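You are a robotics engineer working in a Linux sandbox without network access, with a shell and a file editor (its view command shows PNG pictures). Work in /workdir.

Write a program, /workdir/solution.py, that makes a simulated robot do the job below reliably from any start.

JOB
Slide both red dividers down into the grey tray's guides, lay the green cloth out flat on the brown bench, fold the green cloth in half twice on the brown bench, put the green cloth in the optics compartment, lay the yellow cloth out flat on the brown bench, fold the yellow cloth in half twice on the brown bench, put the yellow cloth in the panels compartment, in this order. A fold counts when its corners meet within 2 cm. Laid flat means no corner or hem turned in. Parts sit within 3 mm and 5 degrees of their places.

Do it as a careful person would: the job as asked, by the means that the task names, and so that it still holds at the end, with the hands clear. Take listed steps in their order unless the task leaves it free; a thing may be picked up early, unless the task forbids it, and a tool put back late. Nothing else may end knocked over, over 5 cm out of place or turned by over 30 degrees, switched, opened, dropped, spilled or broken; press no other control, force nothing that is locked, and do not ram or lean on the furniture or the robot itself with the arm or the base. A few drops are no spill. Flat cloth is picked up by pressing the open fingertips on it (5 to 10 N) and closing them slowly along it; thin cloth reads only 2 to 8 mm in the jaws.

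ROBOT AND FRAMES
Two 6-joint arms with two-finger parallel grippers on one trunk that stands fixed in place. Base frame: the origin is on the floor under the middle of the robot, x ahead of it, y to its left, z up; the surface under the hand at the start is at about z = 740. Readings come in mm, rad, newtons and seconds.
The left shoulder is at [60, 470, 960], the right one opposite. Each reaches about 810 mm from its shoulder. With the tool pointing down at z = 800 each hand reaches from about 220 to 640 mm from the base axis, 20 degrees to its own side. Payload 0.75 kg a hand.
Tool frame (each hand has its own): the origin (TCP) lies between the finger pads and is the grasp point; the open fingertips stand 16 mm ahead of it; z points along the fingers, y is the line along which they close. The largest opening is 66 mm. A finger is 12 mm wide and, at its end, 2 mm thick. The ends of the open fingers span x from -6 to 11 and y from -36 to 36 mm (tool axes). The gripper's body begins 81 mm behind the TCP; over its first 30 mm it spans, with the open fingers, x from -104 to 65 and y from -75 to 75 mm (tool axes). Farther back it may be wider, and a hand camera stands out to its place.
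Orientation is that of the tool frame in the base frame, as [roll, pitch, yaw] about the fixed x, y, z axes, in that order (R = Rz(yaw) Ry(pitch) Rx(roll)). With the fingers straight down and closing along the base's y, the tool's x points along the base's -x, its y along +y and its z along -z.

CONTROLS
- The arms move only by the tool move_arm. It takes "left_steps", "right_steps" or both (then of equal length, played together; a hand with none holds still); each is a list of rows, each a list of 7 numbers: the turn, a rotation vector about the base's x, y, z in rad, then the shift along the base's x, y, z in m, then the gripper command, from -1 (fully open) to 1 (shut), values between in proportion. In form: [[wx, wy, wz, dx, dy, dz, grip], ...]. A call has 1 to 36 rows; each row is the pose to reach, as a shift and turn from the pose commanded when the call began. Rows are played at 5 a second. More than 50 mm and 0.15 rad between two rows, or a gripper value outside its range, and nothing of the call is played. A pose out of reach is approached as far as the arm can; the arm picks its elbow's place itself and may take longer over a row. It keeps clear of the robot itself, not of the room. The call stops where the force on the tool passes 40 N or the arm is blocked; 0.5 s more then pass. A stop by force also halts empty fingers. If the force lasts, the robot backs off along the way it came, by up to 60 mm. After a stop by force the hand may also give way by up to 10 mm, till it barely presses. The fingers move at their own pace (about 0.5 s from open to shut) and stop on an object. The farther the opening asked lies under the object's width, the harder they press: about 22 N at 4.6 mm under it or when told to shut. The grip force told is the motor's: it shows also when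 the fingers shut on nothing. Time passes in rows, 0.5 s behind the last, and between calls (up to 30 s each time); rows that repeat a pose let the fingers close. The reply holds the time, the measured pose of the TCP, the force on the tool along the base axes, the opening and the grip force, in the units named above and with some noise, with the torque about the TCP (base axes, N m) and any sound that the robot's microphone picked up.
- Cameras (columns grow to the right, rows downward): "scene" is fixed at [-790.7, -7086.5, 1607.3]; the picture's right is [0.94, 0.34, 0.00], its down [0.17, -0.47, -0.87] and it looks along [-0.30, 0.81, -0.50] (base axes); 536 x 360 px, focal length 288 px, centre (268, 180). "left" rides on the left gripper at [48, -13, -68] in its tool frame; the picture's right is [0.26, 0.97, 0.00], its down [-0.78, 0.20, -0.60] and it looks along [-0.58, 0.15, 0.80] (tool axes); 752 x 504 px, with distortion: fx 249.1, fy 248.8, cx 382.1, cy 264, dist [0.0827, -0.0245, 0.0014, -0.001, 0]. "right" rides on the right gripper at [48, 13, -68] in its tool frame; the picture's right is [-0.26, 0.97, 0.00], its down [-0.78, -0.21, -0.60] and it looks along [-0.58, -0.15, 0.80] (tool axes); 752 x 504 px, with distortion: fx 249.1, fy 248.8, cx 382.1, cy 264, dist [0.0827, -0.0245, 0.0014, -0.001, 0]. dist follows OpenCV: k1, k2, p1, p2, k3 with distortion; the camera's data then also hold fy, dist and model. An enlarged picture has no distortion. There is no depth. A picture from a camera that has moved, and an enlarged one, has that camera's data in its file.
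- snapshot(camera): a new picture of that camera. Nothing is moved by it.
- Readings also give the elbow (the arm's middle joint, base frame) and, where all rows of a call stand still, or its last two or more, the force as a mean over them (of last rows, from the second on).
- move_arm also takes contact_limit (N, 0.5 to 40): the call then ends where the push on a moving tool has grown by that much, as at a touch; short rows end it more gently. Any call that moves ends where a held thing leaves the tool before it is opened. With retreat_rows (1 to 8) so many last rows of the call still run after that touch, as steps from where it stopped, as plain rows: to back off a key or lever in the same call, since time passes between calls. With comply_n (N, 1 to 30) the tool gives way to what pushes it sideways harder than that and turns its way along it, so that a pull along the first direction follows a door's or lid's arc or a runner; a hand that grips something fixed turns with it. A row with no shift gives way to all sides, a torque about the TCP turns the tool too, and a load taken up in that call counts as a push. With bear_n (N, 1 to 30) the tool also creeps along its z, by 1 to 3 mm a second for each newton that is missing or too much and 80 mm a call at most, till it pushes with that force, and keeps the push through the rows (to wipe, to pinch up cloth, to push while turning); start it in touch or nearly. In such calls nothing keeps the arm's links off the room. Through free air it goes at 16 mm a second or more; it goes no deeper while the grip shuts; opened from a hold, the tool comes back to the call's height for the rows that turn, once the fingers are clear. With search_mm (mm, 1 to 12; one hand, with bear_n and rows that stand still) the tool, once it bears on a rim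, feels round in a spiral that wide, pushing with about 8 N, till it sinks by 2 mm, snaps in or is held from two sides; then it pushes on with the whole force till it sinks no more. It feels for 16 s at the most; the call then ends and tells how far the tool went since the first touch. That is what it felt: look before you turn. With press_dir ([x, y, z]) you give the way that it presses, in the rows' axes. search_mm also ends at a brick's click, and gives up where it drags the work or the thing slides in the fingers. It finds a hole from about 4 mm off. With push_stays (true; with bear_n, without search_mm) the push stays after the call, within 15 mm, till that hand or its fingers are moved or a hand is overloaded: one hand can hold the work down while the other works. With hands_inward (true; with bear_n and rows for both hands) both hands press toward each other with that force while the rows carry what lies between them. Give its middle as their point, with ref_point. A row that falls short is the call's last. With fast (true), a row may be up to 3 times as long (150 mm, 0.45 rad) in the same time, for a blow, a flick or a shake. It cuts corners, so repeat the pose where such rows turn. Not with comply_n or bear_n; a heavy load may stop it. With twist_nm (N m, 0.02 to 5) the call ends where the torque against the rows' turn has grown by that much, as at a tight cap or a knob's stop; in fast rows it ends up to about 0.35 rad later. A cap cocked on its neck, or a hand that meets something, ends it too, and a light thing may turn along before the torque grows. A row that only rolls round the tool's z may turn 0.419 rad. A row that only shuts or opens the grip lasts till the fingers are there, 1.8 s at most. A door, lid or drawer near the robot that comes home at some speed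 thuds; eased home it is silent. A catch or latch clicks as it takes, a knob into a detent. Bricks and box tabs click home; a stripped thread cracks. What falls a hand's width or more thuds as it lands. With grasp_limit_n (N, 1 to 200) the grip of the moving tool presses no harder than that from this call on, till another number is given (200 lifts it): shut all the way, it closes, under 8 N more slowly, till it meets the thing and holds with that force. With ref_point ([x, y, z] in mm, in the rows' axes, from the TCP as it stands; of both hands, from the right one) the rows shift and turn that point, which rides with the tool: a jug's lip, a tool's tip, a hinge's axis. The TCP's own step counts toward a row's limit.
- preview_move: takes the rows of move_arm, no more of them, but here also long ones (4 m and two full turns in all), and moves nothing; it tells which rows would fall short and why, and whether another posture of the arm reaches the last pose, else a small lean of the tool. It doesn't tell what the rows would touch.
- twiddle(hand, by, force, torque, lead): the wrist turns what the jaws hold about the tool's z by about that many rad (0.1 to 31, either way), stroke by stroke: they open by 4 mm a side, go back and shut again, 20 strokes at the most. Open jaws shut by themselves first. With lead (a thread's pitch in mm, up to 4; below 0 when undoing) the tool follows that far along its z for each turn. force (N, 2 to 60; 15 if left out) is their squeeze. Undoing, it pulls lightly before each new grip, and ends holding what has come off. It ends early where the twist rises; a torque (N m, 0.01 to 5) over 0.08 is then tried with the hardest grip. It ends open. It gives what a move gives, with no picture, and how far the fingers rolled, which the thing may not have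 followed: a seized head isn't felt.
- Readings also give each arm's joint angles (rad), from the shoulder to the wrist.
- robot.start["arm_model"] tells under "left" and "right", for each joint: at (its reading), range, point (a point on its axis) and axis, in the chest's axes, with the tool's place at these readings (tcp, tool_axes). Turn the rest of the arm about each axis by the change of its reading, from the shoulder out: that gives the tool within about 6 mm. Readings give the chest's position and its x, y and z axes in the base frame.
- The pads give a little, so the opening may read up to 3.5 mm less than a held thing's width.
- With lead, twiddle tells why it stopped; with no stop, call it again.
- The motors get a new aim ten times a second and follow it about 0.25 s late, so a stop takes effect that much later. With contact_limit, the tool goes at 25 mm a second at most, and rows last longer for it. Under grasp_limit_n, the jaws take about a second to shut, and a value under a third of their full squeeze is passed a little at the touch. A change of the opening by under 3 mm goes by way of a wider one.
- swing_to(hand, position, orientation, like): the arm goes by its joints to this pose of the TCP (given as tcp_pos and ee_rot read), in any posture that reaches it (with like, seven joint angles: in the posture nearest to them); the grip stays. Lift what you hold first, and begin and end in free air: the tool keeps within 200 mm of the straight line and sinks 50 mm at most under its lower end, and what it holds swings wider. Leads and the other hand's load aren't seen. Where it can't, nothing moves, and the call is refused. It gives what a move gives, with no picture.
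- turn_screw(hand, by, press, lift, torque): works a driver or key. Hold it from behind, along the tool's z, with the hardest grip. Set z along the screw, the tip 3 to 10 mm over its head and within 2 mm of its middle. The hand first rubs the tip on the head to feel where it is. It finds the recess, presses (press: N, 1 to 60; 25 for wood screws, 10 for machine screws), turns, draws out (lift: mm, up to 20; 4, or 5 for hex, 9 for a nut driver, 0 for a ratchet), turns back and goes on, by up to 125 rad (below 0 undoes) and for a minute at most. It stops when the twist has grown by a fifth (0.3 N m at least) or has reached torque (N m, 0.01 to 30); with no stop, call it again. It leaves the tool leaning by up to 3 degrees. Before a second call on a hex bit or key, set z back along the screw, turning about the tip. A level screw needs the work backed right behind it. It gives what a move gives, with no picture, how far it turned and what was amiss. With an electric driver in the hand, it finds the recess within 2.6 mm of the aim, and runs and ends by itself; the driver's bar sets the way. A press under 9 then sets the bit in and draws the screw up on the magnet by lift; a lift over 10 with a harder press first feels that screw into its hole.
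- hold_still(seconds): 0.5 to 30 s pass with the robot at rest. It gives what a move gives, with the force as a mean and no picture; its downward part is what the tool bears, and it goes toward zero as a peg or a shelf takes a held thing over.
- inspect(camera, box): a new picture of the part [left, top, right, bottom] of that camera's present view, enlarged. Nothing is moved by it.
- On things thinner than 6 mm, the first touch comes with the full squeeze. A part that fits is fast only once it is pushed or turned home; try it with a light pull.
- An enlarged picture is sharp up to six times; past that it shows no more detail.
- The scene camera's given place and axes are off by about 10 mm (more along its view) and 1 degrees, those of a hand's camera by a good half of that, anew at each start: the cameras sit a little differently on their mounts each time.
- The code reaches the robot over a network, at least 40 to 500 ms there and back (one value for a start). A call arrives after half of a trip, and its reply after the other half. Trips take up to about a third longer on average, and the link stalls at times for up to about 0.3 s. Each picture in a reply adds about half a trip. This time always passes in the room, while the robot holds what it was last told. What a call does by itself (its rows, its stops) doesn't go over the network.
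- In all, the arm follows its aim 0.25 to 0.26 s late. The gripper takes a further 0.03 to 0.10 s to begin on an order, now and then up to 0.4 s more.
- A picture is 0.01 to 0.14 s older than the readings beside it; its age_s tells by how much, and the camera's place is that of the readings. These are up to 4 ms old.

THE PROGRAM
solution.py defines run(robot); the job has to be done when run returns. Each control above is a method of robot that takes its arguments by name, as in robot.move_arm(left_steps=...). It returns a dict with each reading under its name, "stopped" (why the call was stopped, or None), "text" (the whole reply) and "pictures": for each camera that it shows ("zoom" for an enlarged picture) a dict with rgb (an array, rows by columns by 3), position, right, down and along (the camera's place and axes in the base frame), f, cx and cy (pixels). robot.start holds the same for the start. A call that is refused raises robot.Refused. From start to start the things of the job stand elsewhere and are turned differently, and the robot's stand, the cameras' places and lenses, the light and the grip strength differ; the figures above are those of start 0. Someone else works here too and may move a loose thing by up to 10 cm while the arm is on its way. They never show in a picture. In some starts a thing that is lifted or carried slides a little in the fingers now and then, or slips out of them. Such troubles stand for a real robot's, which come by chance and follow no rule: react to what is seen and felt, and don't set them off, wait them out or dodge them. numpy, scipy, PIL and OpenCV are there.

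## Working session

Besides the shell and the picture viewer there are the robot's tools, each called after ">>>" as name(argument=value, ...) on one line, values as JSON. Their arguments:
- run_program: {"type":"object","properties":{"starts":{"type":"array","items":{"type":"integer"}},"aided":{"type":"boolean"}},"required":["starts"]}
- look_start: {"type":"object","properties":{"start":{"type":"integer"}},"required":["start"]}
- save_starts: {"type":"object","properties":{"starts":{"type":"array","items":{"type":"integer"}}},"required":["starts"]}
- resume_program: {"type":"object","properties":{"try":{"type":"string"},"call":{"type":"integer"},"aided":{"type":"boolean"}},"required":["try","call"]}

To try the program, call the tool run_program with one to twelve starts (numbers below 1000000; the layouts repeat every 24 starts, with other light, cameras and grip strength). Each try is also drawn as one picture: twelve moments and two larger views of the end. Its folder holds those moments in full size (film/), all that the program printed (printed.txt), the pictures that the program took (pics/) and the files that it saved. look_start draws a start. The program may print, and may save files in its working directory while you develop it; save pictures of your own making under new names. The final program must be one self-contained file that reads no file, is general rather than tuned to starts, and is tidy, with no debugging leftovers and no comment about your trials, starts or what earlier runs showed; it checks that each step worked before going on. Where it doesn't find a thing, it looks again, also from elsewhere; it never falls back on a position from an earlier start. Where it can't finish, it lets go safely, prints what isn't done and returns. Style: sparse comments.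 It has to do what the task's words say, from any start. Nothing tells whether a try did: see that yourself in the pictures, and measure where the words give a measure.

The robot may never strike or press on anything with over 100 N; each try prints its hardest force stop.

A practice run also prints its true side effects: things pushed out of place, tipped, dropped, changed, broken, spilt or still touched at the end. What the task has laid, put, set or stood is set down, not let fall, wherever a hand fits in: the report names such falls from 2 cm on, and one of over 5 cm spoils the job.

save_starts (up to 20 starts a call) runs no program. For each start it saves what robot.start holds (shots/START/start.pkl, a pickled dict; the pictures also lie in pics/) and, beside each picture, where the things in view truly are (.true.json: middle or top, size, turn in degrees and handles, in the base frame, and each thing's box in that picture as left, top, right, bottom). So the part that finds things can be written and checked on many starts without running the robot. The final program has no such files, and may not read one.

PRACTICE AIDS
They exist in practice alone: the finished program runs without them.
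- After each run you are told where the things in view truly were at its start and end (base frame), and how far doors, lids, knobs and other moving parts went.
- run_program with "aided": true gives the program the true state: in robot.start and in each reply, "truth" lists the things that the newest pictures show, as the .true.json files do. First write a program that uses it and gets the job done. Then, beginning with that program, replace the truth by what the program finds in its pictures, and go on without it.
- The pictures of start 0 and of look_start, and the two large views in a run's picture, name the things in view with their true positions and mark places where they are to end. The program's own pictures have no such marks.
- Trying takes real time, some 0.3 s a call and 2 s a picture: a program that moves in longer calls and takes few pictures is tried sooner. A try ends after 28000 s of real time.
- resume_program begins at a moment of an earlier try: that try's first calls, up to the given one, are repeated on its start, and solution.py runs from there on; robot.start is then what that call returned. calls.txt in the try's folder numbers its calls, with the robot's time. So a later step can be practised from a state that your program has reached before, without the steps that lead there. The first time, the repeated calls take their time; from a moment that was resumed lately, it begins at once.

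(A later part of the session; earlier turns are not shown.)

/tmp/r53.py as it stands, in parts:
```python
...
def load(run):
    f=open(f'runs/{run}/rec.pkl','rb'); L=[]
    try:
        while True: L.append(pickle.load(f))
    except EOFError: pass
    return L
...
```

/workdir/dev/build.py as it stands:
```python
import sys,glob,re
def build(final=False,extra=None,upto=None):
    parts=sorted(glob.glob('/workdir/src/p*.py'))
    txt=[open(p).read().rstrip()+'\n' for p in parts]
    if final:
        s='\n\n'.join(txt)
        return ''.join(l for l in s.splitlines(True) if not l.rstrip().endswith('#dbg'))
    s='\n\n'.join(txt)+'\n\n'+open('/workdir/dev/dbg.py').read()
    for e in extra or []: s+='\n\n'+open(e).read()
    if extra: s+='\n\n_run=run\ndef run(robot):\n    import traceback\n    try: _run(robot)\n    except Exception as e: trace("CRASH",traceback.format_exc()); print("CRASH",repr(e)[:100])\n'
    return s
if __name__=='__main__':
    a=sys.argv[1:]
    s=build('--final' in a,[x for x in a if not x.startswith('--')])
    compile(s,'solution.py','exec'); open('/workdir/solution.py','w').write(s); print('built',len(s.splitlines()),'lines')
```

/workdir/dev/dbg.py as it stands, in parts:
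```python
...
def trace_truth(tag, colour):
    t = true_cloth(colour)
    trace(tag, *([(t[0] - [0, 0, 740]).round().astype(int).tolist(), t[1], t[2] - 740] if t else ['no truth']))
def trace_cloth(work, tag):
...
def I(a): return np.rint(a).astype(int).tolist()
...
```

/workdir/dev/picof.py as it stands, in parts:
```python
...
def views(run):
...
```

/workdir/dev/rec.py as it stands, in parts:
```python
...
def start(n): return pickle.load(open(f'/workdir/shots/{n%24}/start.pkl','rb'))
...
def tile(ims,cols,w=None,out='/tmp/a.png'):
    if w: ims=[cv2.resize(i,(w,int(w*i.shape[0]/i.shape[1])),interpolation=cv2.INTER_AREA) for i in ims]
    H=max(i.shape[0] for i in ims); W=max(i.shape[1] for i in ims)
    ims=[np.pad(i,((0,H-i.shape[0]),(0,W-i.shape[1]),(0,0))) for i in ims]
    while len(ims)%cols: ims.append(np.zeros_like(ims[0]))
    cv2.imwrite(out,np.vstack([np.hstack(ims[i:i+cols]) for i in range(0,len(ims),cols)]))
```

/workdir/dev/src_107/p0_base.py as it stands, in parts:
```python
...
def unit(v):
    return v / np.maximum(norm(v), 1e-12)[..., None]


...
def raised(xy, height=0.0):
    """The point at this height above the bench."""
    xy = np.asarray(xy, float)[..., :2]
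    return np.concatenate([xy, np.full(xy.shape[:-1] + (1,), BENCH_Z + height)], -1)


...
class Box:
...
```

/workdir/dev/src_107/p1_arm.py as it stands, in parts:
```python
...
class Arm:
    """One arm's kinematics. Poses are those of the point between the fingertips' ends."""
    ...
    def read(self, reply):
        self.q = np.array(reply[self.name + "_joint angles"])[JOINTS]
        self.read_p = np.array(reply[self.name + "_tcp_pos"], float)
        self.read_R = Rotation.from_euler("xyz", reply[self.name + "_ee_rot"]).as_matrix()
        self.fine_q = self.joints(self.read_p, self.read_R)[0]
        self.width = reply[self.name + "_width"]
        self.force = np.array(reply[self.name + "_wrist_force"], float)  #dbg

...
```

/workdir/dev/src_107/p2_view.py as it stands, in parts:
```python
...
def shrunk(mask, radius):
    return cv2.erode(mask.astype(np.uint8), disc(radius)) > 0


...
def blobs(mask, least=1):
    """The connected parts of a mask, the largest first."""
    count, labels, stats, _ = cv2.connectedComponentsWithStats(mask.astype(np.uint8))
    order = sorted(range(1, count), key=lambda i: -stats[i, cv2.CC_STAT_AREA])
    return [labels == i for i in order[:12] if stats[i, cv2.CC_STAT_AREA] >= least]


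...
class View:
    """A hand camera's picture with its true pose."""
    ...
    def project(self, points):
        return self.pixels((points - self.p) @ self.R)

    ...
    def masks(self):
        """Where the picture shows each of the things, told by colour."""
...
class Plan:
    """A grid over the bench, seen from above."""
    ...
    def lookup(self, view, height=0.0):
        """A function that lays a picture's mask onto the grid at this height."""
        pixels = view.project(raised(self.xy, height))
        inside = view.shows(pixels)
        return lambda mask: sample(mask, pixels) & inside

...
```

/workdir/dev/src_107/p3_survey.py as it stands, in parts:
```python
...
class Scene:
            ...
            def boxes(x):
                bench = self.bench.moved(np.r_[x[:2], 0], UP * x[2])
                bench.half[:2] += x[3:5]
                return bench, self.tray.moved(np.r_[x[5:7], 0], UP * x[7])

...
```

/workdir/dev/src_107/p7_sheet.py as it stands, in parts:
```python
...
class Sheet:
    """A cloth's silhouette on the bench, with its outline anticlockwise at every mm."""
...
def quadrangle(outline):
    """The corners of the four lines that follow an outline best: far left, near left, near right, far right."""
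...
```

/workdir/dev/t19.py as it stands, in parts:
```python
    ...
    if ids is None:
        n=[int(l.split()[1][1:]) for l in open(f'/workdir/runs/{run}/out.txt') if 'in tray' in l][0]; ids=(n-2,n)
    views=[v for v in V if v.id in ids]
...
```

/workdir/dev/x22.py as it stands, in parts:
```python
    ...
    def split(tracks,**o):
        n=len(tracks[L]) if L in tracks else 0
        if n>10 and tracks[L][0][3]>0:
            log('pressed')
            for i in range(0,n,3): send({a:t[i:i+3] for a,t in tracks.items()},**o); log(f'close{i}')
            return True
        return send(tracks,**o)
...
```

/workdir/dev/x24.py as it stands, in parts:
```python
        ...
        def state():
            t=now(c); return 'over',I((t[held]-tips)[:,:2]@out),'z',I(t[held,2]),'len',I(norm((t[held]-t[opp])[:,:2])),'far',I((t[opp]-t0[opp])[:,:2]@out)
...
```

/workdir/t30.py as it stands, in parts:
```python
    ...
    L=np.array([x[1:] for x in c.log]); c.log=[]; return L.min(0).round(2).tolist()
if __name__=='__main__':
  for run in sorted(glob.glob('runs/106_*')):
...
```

```bash
cd /workdir; cat dev/rec.py; cat dev/sol.py; ls -t dev/t*.py | head -5; cat $(ls -t dev/t2*.py | head -1) | head -60; for r in runs/107_*; do grep -B3 -A12 -E 'RES F1' $r/out.txt | grep -E "took \[\('r'|one layer|folded\? 2|RES folded\? 1|lower half" | sed -e 's/np.float64(\([^)]*\))/\1/g' -e 's/ r[0-9]*\]/]/' -e 's/, /,/g' -e 's/no truth//' | cut -c1-120 | sed "s|^|$(basename $r | cut -c10-) |"; done | head -150
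```

```text
import pickle, glob, os, numpy as np, cv2
def load(d):
    f=open(f'/workdir/runs/{d}/rec.pkl','rb'); R=[]
    while True:
        try: R.append(pickle.load(f))
        except EOFError: break
    return R
def start(n): return pickle.load(open(f'/workdir/shots/{n%24}/start.pkl','rb'))
def views(d,G):
    """recorded views as View objects; G = globals of sol"""
    st=int(d.split('start')[1]); S=start(st)
    V=[r for r in load(d) if r[0]=='view']
    P=[p for p in sorted(glob.glob(f'/workdir/runs/{d}/pics/*.png'),key=lambda p:int(os.path.basename(p).split('_')[0])) if int(os.path.basename(p).split('_')[0])>0 and 'scene' not in os.path.basename(p)]
    if len(P)!=len(V): print('pics',len(P),'views',len(V))
    out=[]
    for r,p in zip(V,P[-len(V):] if len(P)>len(V) else P):
        v=G['View'].__new__(G['View']); a=G['Arm'](r[3],S); a.mount=r[4]['mount']; a.q=r[4]['q']
        v.known_masks=None; v.arm=a; v.file=p; v.id=r[1]; v.tag=r[2]; v.truth=r[5]
        for k,x in r[4].items(): setattr(v,k,x)
        v.rgb=cv2.imread(p)[...,::-1].copy(); out.append(v)
    return out
def tile(ims,cols,w=None,out='/tmp/a.png'):
    if w: ims=[cv2.resize(i,(w,int(w*i.shape[0]/i.shape[1])),interpolation=cv2.INTER_AREA) for i in ims]
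    H=max(i.shape[0] for i in ims); W=max(i.shape[1] for i in ims)
    ims=[np.pad(i,((0,H-i.shape[0]),(0,W-i.shape[1]),(0,0))) for i in ims]
    while len(ims)%cols: ims.append(np.zeros_like(ims[0]))
    cv2.imwrite(out,np.vstack([np.hstack(ims[i:i+cols]) for i in range(0,len(ims),cols)]))
import os; os.environ.setdefault('TRACE','/tmp/tr.txt'); open(os.environ['TRACE'],'w').close()
import build as _b
open('/tmp/_sol.py','w').write(_b.build())
exec(compile(open('/tmp/_sol.py').read(),'/tmp/_sol.py','exec'))
__all__=[k for k in globals() if not k.startswith('__')]
dev/t29.py
dev/t28.py
dev/t27.py
dev/t26.py
dev/t21.py
import sol, rec, glob, re, pickle, numpy as np, os, cv2, sys
from sol import *
for d in sorted(glob.glob('/workdir/runs/*/out.txt')):
    run=d.split('/')[-2]
    if int(run[:3])<83: continue
    L=open(d).read().splitlines(); want=[(int(re.search(r' c(\d+) ',l).group(1)),re.search(r'look (\w+)',L[i-2]).group(1),np.array(eval(re.search(r'(\[\[.*\]\])',L[i-1]).group(1)),float),l) for i,l in enumerate(L) if 'RES stow max' in l and 'truth [[' in L[i-1]]
    if not want: continue
    V=[r for r in rec.load(run) if r[0]=='view']
    P=sorted([p for p in glob.glob(f'/workdir/runs/{run}/pics/*.png') if not os.path.basename(p).startswith('000') and 'scene' not in os.path.basename(p)],key=lambda p:int(os.path.basename(p).split('_')[0]))[-len(V):]
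    S=rec.start(int(run.split('start')[1])); boxes=pickle.load(open(f'/workdir/runs/{run}/state.pkl','rb'))[1]; tray=Box(*boxes[1])
    for n,colour,t,l in want:
        r,p=next((r,p) for r,p in zip(V,P) if r[1]==n)
        v=View.__new__(View); a=Arm(r[3],S); a.mount=r[4]['mount']; v.known_masks=None; v.arm=a
        for k,x in r[4].items(): setattr(v,k,x)
        v.rgb=cv2.imread(p)[...,::-1].copy(); goal=min(compartments(tray),key=lambda c:norm(c-t[:,:2].mean(0)-[50,-50]))
        sh=Sheet([v],colour,tray,goal,reach=200,cell=1,height=7); ok=is_folded(sh,2,12)
        print(run,l[l.index('max'):][:7],ok,round(sh.cover*4,2),open('/tmp/tr.txt').read().splitlines()[-1][20:110])
72 [561s c282] RES folded? 1 [-3,0,-1,1] [12,1,6,3] worst 13 -2.74 recess [5,3] 
72 [597s c299] RES folded? 2 [-5,-2,2,0] [10,4,3,4] worst 14 -4.69 recess [14] 
72 [624s c311] took [('r',1.8,116,0.3)]
72 [938s c460] RES folded? 1 [-2,3,-1,5] [0,3,1,10] worst 2 -6.33 recess [2,11] 
72 [956s c470] FAIL the hand has taken one layer only < second_fold
72 [962s c474] RES folded? 1 [-1,-6,-3,-2] [1,4,3,8] worst 14 -0.59 recess [2,13] 
72 [1406s c698] RES folded? 1 [-3,1,-3,2] [0,1,6,4] worst 13 -6.62 recess [8,1] 
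72 [1440s c713] RES folded? 2 [-4,-5,-1,-2] [5,5,2,0] worst 14 -7.39 recess [5] 
72 [1823s c890] RES folded? 1 [-2,4,-1,3] [1,2,4,6] worst 2 -6.63 recess [3,1] 
72 [1856s c905] RES folded? 2 [-1,-16,-1,2] [12,2,2,1] worst 12 0.53 recess [20] 
74 [400s c216] RES folded? 1 [-2,5,1,4] [2,3,5,2] worst 2 -4.0 recess [7,6] 
74 [416s c224] FAIL the hand has taken one layer only < second_fold
74 [422s c228] RES folded? 1 [-1,-7,-1,2] [3,3,3,4] worst 13 1.36 recess [6,12] 
74 [1183s c620] RES folded? 1 [-3,7,-1,2] [1,6,7,9] worst 14 -5.39 recess [3,1] 
74 [1218s c637] RES folded? 2 [-2,3,4,1] [2,4,2,4] worst 2 -7.83 recess [21] 
74 [1617s c824] RES folded? 1 [-2,3,0,4] [1,8,2,12] worst 2 -5.07 recess [1,11] 
74 [1650s c840] RES folded? 2 [1,2,4,2] [4,4,2,3] worst 2 -7.72 recess [7] 
74 [1673s c852] took [('r',1.6,-40,0.3)]
74 [2158s c1075] RES folded? 1 [-5,4,-1,1] [0,7,5,6] worst 2 -6.06 recess [4,2] 
74 [2191s c1091] RES folded? 2 [-4,-1,-1,-2] [2,4,4,2] worst 14 -6.7 recess [16] 
74 [2218s c1103] took [('r',2.9,135,0.3)]
75 [386s c172] RES folded? 1 [0,6,2,5] [1,2,6,2] worst 2 -3.84 recess [4,1] 
75 [428s c189] RES folded? 2 [3,3,2,0] [2,5,3,1] worst 1 -8.17 recess [4] 
75 [463s c201] took [('r',2.1,125,0.3)]
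75 [833s c345] RES folded? 1 [0,2,1,1] [1,4,4,5] worst 2 -4.73 recess [6,2] 
75 [875s c362] RES folded? 2 [0,-1,0,1] [1,3,2,2] worst 14 -8.57 recess [7] 
75 [913s c374] took [('r',2.8,136,0.3)]
77 [707s c321] RES folded? 1 [1,4,-2,0] [1,4,5,2] worst 0 -4.98 recess [1,2] 
77 [744s c336] RES folded? 2 [-2,2,2,-1] [2,2,2,3] worst 2 -9.27 recess [10] 
77 [775s c348] took [('r',2.0,108,0.3)]
77 [1632s c729] RES folded? 1 [-3,4,-1,-3] [1,3,4,5] worst 2 -6.62 recess [9,1] 
77 [1667s c743] RES folded? 2 [-5,-5,0,-1] [0,3,3,4] worst 14 -8.13 recess [16] 
77 [1869s c832] RES folded? 1 [-15,4,4,-3] [0,3,3,8] worst 14 -0.97 recess [7,11] 
77 [1907s c848] RES folded? 2 [-3,0,3,-2] [2,2,3,3] worst 2 -8.44 recess [14] 
77 [1933s c859] took [('r',8.6,-8,0.3)]
79 [419s c198] RES folded? 1 [-1,4,3,2] [8,4,2,9] worst 2 -3.0 recess [2,9] 
79 [761s c361] RES folded? 1 [0,5,2,2] [5,3,8,2] worst 2 -3.47 recess [2,8] 
79 [777s c369] FAIL the hand has taken one layer only < second_fold
79 [783s c373] RES folded? 1 [1,-12,-1,5] [5,3,1,6] worst 13 0.4 recess [3,4] 
79 [1049s c483] RES folded? 1 [0,5,1,3] [1,5,3,3] worst 2 -4.63 recess [3,0] 
79 [1082s c497] RES folded? 2 [6,3,2,0] [6,7,4,1] worst 0 -5.7 recess [18] 
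79 [1280s c594] RES folded? 1 [1,3,0,1] [10,6,3,2] worst 0 -4.53 recess [3,11] 
79 [1314s c609] RES folded? 2 [-3,3,4,-1] [2,4,3,2] worst 2 -7.4 recess [7] 
79 [1347s c621] took [('r',2.2,140,0.15)]
79 [1576s c725] RES folded? 1 [-1,5,-2,0] [1,8,3,3] worst 9 -5.87 recess [0,5] 
79 [1610s c740] RES folded? 2 [4,3,2,0] [7,5,4,2] worst 13 -1.56 recess [8] 
79 [1639s c752] took [('r',2.2,142,0.3)]
81 [474s c240] RES folded? 1 [-1,3,0,-1] [9,9,4,13] worst 9 -4.96 recess [4,10] 
81 [510s c256] RES folded? 2 [-2,0,3,1] [3,4,2,3] worst 2 -8.47 recess [11] 
81 [542s c266] took [('r',4.0,119,0.3)]
81 [780s c370] RES folded? 1 [-2,5,1,0] [9,3,3,3] worst 2 -4.77 recess [7,9] 
81 [815s c385] RES folded? 2 [0,-6,1,-4] [1,6,2,2] worst 9 -7.42 recess [12] 
81 [841s c395] took [('r',8.2,124,0.3)]
83 [659s c297] RES folded? 1 [0,3,0,1] [5,2,4,5] worst 0 -5.17 recess [4,3] 
83 [694s c312] RES folded? 2 [0,0,2,1] [6,2,2,2] worst 2 -9.48 recess [5] 
83 [724s c324] took [('r',2.0,135,0.3)]
83 [1306s c588] RES folded? 1 [2,5,-2,0] [15,3,6,4] worst 0 -3.69 recess [9,7] 
83 [1323s c596] FAIL the hand has taken one layer only < second_fold
83 [1329s c600] RES folded? 1 [2,-9,-2,-2] [14,3,3,5] worst 0 -3.75 recess [9,13] 
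83 [1911s c875] RES folded? 1 [-1,6,2,-2] [1,5,7,3] worst 2 -3.99 recess [9,8] 
83 [1947s c891] RES folded? 2 [-3,-3,-1,-1] [1,3,3,3] worst 14 -8.55 recess [16] 
83 [2195s c1005] RES folded? 1 [-2,5,-1,-2] [1,3,6,9] worst 13 -1.55 recess [4,4] 
83 [2230s c1020] RES folded? 2 [-1,3,1,-6] [1,10,1,1] worst 9 -3.1 recess [8] 
83 [2258s c1030] took [('r',2.0,133,0.3)]
85 [729s c375] RES folded? 1 [-7,3,5,-2] [4,4,2,9] worst 2 -1.0 recess [10,1] 
85 [762s c390] RES folded? 2 [5,1,5,-5] [8,4,3,4] worst 0 -6.16 recess [20] 
85 [914s c459] RES folded? 1 [2,5,-3,0] [6,7,6,1] worst 0 -3.34 recess [1,8] 
85 [946s c474] RES folded? 2 [-1,5,2,-1] [4,3,6,2] worst 1 -6.8 recess [13] 
85 [973s c486] took [('r',2.0,138,0.3)]
85 [1838s c934] RES folded? 1 [-2,2,1,2] [11,5,5,1] worst 2 -4.7 recess [3,0] 
85 [1854s c942] FAIL the hand has taken one layer only < second_fold
85 [1859s c946] RES folded? 1 [-1,-4,1,-3] [11,5,5,1] worst 2 -4.61 recess [4,5] 
85 [1880s c956] FAIL the lower half has moved < second_fold
85 [2235s c1147] RES folded? 1 [0,0,0,0] [5,7,3,13] worst 0 -5.28 recess [2,10] 
85 [2268s c1162] RES folded? 2 [-3,4,2,-2] [3,3,5,2] worst 1 -7.36 recess [14] 
85 [2298s c1173] took [('r',2.3,136,0.3)]
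86 [438s c208] RES folded? 1 [-1,5,2,2] [6,5,2,3] worst 2 -3.31 recess [2,6] 
86 [474s c223] RES folded? 2 [-2,2,3,-4] [5,1,3,0] worst 13 -7.17 recess [7] 
86 [505s c235] took [('r',1.8,108,0.3)]
86 [795s c362] RES folded? 1 [0,3,1,4] [2,4,3,2] worst 2 -4.16 recess [4,2] 
86 [831s c377] RES folded? 2 [0,3,3,-3] [4,3,5,1] worst 2 -8.25 recess [11] 
86 [866s c389] took [('r',1.8,106,0.3)]
88 [308s c165] RES folded? 1 [-6,5,4,-3] [1,5,6,11] worst 2 -1.96 recess [5,7] 
88 [327s c173] FAIL the lower half has moved < second_fold
88 [344s c188] RES folded? 1 [-3,-3,44,6] [11,8,37,17] worst 2 38.92 recess [2,31] 
88 [463s c244] RES folded? 1 [-4,4,3,1] [4,6,4,2] worst 2 -2.26 recess [0,2] 
88 [497s c259] RES folded? 2 [-1,1,4,-1] [3,4,3,2] worst 2 -7.41 recess [7] 
88 [524s c271] took [('r',2.2,109,0.3)]
88 [1246s c621] RES folded? 1 [-1,2,-2,-2] [1,7,7,7] worst 13 -2.39 recess [1,8] 
88 [1281s c637] RES folded? 2 [-4,1,4,-2] [0,7,4,3] worst 9 -6.51 recess [10] 
88 [1313s c649] took [('r',10.8,121,0.3)]
90 [428s c230] RES folded? 1 [-1,6,0,0] [9,4,5,4] worst 2 -5.29 recess [3,11] 
90 [460s c244] RES folded? 2 [-1,5,1,-1] [13,4,2,1] worst 8 -6.15 recess [14] 
90 [489s c254] took [('r',2.2,139,0.15)]
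90 [1424s c718] RES folded? 1 [-2,4,2,4] [2,2,1,9] worst 2 -3.27 recess [2,11] 
90 [1456s c733] RES folded? 2 [-2,3,2,-1] [1,1,3,1] worst 14 -7.62 recess [11] 
90 [1488s c745] took [('r',2.1,137,0.3)]
94 [965s c447] RES folded? 1 [-2,6,0,2] [10,5,4,2] worst 2 -5.18 recess [5,0] 
94 [983s c455] FAIL the hand has taken one layer only < second_fold
94 [989s c459] RES folded? 1 [1,-6,-2,-1] [11,5,4,3] worst 0 -4.78 recess [5,13] 
94 [1146s c532] RES folded? 1 [-1,4,1,2] [1,5,4,8] worst 2 -4.8 recess [3,9] 
94 [1164s c540] FAIL the hand has taken one layer only < second_fold
94 [1170s c544] RES folded? 1 [0,-6,2,-5] [1,7,3,8] worst 13 -2.36 recess [3,8] 
94 [1208s c561] RES folded? 2 [1,5,2,-2] [3,4,4,3] worst 1 -6.32 recess [12] 
94 [1238s c573] took [('r',2.2,138,0.3)]
94 [1472s c673] RES folded? 1 [-1,4,1,-2] [10,5,2,1] worst 2 -4.71 recess [2,10] 
94 [1509s c688] RES folded? 2 [4,2,4,-6] [2,8,5,3] worst 9 -5.02 recess [12] 
94 [1547s c698] took [('r',2.2,122,0.3)]
```

```bash
cd /workdir; cat > dev/t40.py <<'E'
import sol, rec, glob, re, pickle, numpy as np, os, cv2, sys
from sol import *
def load_run(run):
    V=[r for r in rec.load(run) if r[0]=='view']
    P=sorted([p for p in glob.glob(f'/workdir/runs/{run}/pics/*.png') if not os.path.basename(p).startswith('000') and 'scene' not in os.path.basename(p)],key=lambda p:int(os.path.basename(p).split('_')[0]))[-len(V):]
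    S=rec.start(int(run.split('start')[1])); boxes=pickle.load(open(f'/workdir/runs/{run}/state.pkl','rb'))[1]; tray=Box(*boxes[1])
    def view(n):
        r,p=next((r,p) for r,p in zip(V,P) if r[1]==n)
        v=View.__new__(View); a=Arm(r[3],S); a.mount=r[4]['mount']; v.known_masks=None; v.arm=a; v.file=p
        for k,x in r[4].items(): setattr(v,k,x)
        v.rgb=cv2.imread(p)[...,::-1].copy(); return v
    return view,tray
def recess_vec(self,index):
    corners, view = quadrangle(self.outline), self.views[index - 1]
    outward = unit(unit(corners[index] - corners[[index - 1, index + 1]]).sum(0))
    plan = Plan(corners[index] - 65 * outward, 65, 0.6)
    pixels = view.project(raised(plan.xy, 3)).astype(np.float32)
    shade = cv2.remap(np.log(view.rgb.sum(2, dtype=np.float32) + 20), pixels[..., 0], pixels[..., 1], cv2.INTER_CUBIC)
    slope = np.hypot(*np.gradient(cv2.GaussianBlur(shade, (0, 0), 1.0), plan.cell))
    cloth = plan.lookup(view, 3)(view.masks()[self.colour])
    smooth = shrunk(cloth & (slope < max(0.025, 5 * np.median(slope[cloth]))), 4 / plan.cell)
    outer, top = (xy[np.argmax(xy @ outward)] for xy in (plan.xy[shrunk(cloth, 4 / plan.cell)], plan.xy[blobs(smooth)[0]]))
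    return top-outer+2*outward
def patch(view,c,half=45,cell=0.3):
    plan=Plan(c,half,cell); px=view.project(raised(plan.xy,3)).astype(np.float32)
    im=cv2.remap(view.rgb[...,::-1],px[...,0],px[...,1],cv2.INTER_CUBIC)
    return np.ascontiguousarray(np.rot90(im[::-1],1))
def sheets(run):
    L=open(f'/workdir/runs/{run}/out.txt').read().splitlines(); view,tray=load_run(run)
    for i,l in enumerate(L):
        m=re.search(r' c(\d+) .*RES (folded\? \d|stowed)',l)
        if not m: continue
        n=int(m.group(1)); lk=next(x for x in L[i::-1] if '] look ' in x); colour=re.search(r'look (\w+)',lk).group(1)
        c=np.array(eval(re.search(r'(\[\[.*\]\])',lk).group(1)),float).mean(0)
        kind=m.group(2)[-1]
        sh=Sheet([view(n)],colour,tray,c,reach=200,cell=1,height=7) if kind=='d' else Sheet([view(n-1),view(n)],colour,tray,c)
        yield n,kind,sh,l,L,i
if __name__=='__main__':
    T={'1':[],'2':[],'d':[]}
    for d in sorted(glob.glob('/workdir/runs/107*')):
        run=d.split('/')[-1]
        for n,kind,sh,l,L,i in sheets(run):
            q=quadrangle(sh.outline)
            vs=[recess_vec(sh,k) for k in ((1,2) if kind=='1' else (1,))]
            w=[re.search(r"\('r', ([\d.]+), (-?\d+)",x).groups() for x in L[i:i+9] if "took [('r'" in x][:1]
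            print(run[9:],n,kind,[I(v) for v in vs],w if kind=='1' else '')
            k=2 if kind=='1' else 1
            im=patch(sh.views[k-1],q[k]+[25,25 if k==2 else -25]); cv2.putText(im,f"{run[9:]} c{n} {I(vs[-1])} {w[0][0] if w and kind=='1' else ''}",(3,14),0,0.5,(255,255,255),1); T[kind].append(im)
    pickle.dump(T,open('/tmp/T.pkl','wb'))
E
cd dev; time python t40.py > /tmp/t40.txt; awk '$3=="1"' /tmp/t40.txt | tr -d "'" | paste - - | column -t -s$'\t'; awk '$3!="1"' /tmp/t40.txt | paste - - - | column -t -s$'\t'
```

```text
real	0m20.464s
user	0m18.639s
sys	0m1.110s
bash: column: command not found
bash: column: command not found
```

```bash
cd /workdir/dev; awk '$3=="1"' /tmp/t40.txt | tr -d "' " | paste - - - ; echo; awk '$3=="2"' /tmp/t40.txt | paste - - - - ; echo;  awk '$3=="d"' /tmp/t40.txt | paste - - - -; python -c "
import pickle,rec
T=pickle.load(open('/tmp/T.pkl','rb')); rec.tile(T['2'],8,240)"
```

```text
722311[[0,1],[10,9]][]	722821[[3,-3],[0,3]][]	724601[[2,0],[9,6]][]
724741[[2,0],[11,6]][]	726291[[0,0],[6,11]][]	726981[[3,-7],[0,0]][]
728901[[3,0],[0,0]][]	742161[[6,-2],[2,5]][]	742281[[5,-3],[3,11]][]
743681[[14,-6],[0,2]][]	744721[[0,0],[-1,1]][]	746201[[0,-4],[0,0]][]
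748241[[0,-1],[8,8]][]	7410751[[0,-3],[2,0]][]	751721[[1,-3],[1,0]][]
753451[[-1,-5],[1,2]][]	773211[[0,-1],[-1,0]][]	774851[[1,0],[2,2]][]
776551[[4,-13],[0,1]][]	777291[[0,-9],[0,0]][]	778321[[6,-2],[1,11]][]
791981[[2,0],[2,9]][]	793611[[1,-2],[-4,7]][]	793731[[2,-2],[3,2]][]
794831[[2,-2],[0,0]][]	795941[[3,0],[3,11]][]	797251[[0,1],[3,4]][]
812401[[-3,-4],[5,8]][]	813701[[6,-2],[-2,9]][]	832971[[4,-3],[2,2]][]
834391[[2,-2],[11,7]][]	835881[[-2,-8],[7,-1]][]	836001[[-3,-8],[12,-5]][]
836601[[6,4],[-6,12]][(3.6,57)]	837331[[9,4],[-4,12]][(2.8,51)]	838201[[9,3],[0,15]][]
838751[[0,-9],[7,-4]][]	8310051[[0,-4],[4,1]][]	852041[[3,-17],[5,1]][]
853751[[8,-6],[0,-1]][]	854591[[0,0],[3,7]][]	855811[[0,0],[0,0]][]
857011[[0,0],[0,0]][]	859341[[0,-3],[0,0]][]	859461[[2,-3],[4,-2]][]
8510781[[3,0],[3,3]][]	8511471[[2,1],[4,9]][]	862081[[3,0],[-1,6]][]
863621[[2,-4],[1,2]][]	881651[[2,-3],[7,1]][]	881881[[-1,2],[-4,32]][]
882441[[0,-1],[3,0]][]	885221[[0,0],[0,11]][]	886211[[0,0],[7,4]][]
902301[[-1,-2],[-4,10]][]	904731[[0,0],[-12,14]][]	907181[[2,0],[5,10]][]
944471[[3,-3],[0,0]][]	944591[[4,-3],[11,-10]][]	945321[[3,0],[6,7]][]
945441[[3,1],[5,7]][]	946731[[2,0],[5,9]][]	

72 299 2 [[9, -12]] 	72 713 2 [[2, -5]] 	72 905 2 [[22, 0]] 	74 637 2 [[14, -15]] 
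74 840 2 [[2, -6]] 	74 1091 2 [[8, -14]] 	75 189 2 [[0, -6]] 	75 362 2 [[2, -8]] 
77 336 2 [[6, -8]] 	77 743 2 [[3, -16]] 	77 848 2 [[4, -13]] 	79 497 2 [[-4, -18]] 
79 609 2 [[3, -7]] 	79 740 2 [[1, -8]] 	81 256 2 [[-2, -12]] 	81 385 2 [[12, 3]] 
83 312 2 [[0, -5]] 	83 891 2 [[10, -12]] 	83 1020 2 [[4, -7]] 	85 390 2 [[6, -18]] 
85 474 2 [[5, -11]] 	85 1162 2 [[2, -14]] 	86 223 2 [[3, -5]] 	86 377 2 [[-1, -11]] 
88 259 2 [[0, -7]] 	88 637 2 [[-3, -9]] 	90 244 2 [[6, -13]] 	90 733 2 [[2, -10]] 
94 561 2 [[-1, -12]] 	94 688 2 [[12, -3]] 		

72 317 d [[5, -13]] 	72 733 d [[11, -7]] 	74 858 d [[5, -9]] 	74 1109 d [[25, -2]] 
75 207 d [[2, -3]] 	75 380 d [[15, -10]] 	77 354 d [[13, -2]] 	77 865 d [[7, -7]] 
79 627 d [[13, -2]] 	79 758 d [[2, 0]] 	81 272 d [[3, -5]] 	81 401 d [[14, 0]] 
83 330 d [[3, -2]] 	83 1036 d [[7, -2]] 	85 492 d [[5, -5]] 	85 1179 d [[7, -4]] 
86 241 d [[10, 3]] 	86 395 d [[-5, -10]] 	88 277 d [[0, -5]] 	88 655 d [[7, 0]] 
90 260 d [[2, -14]] 	90 751 d [[0, 0]] 	94 579 d [[-4, -8]] 	94 703 d [[18, -6]] 
```

View /tmp/a.png

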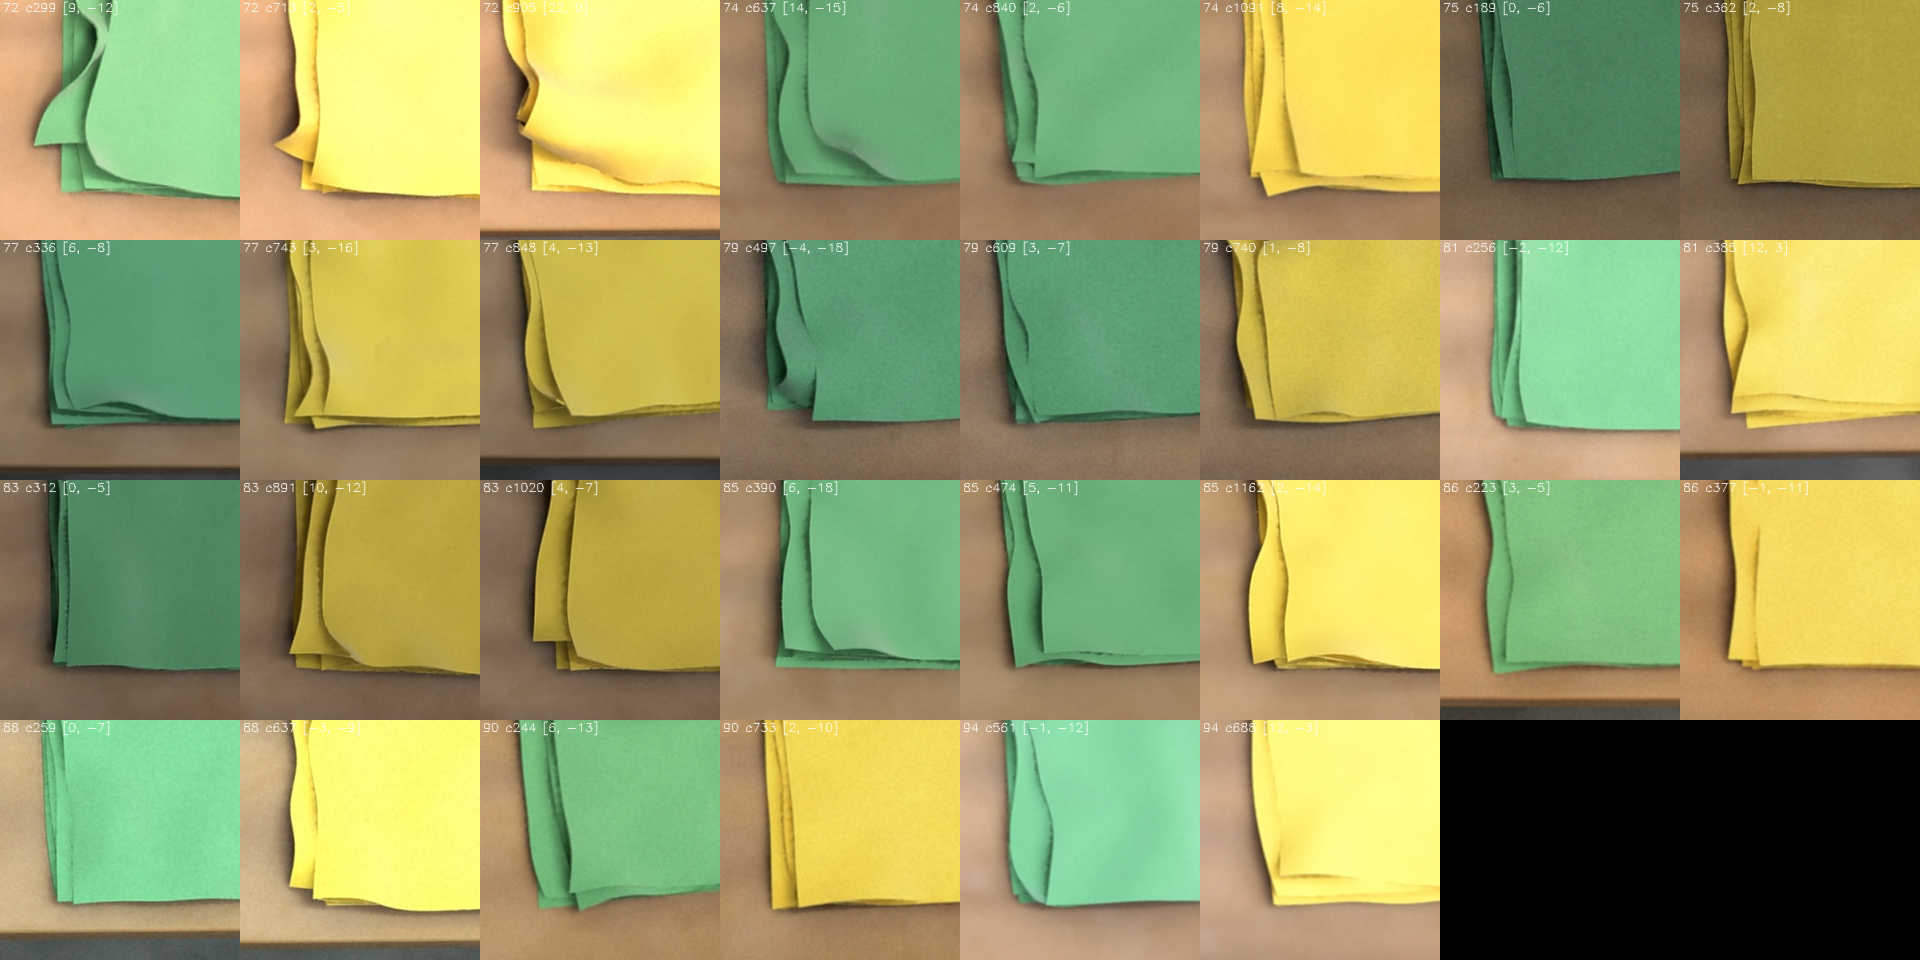

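```bash
cd /workdir/dev; python -c "
import pickle,rec
T=pickle.load(open('/tmp/T.pkl','rb')); rec.tile(T['d'],6,300); rec.tile(T['1'],10,195,out='/tmp/b.png')"
```

```text
(no output)
```

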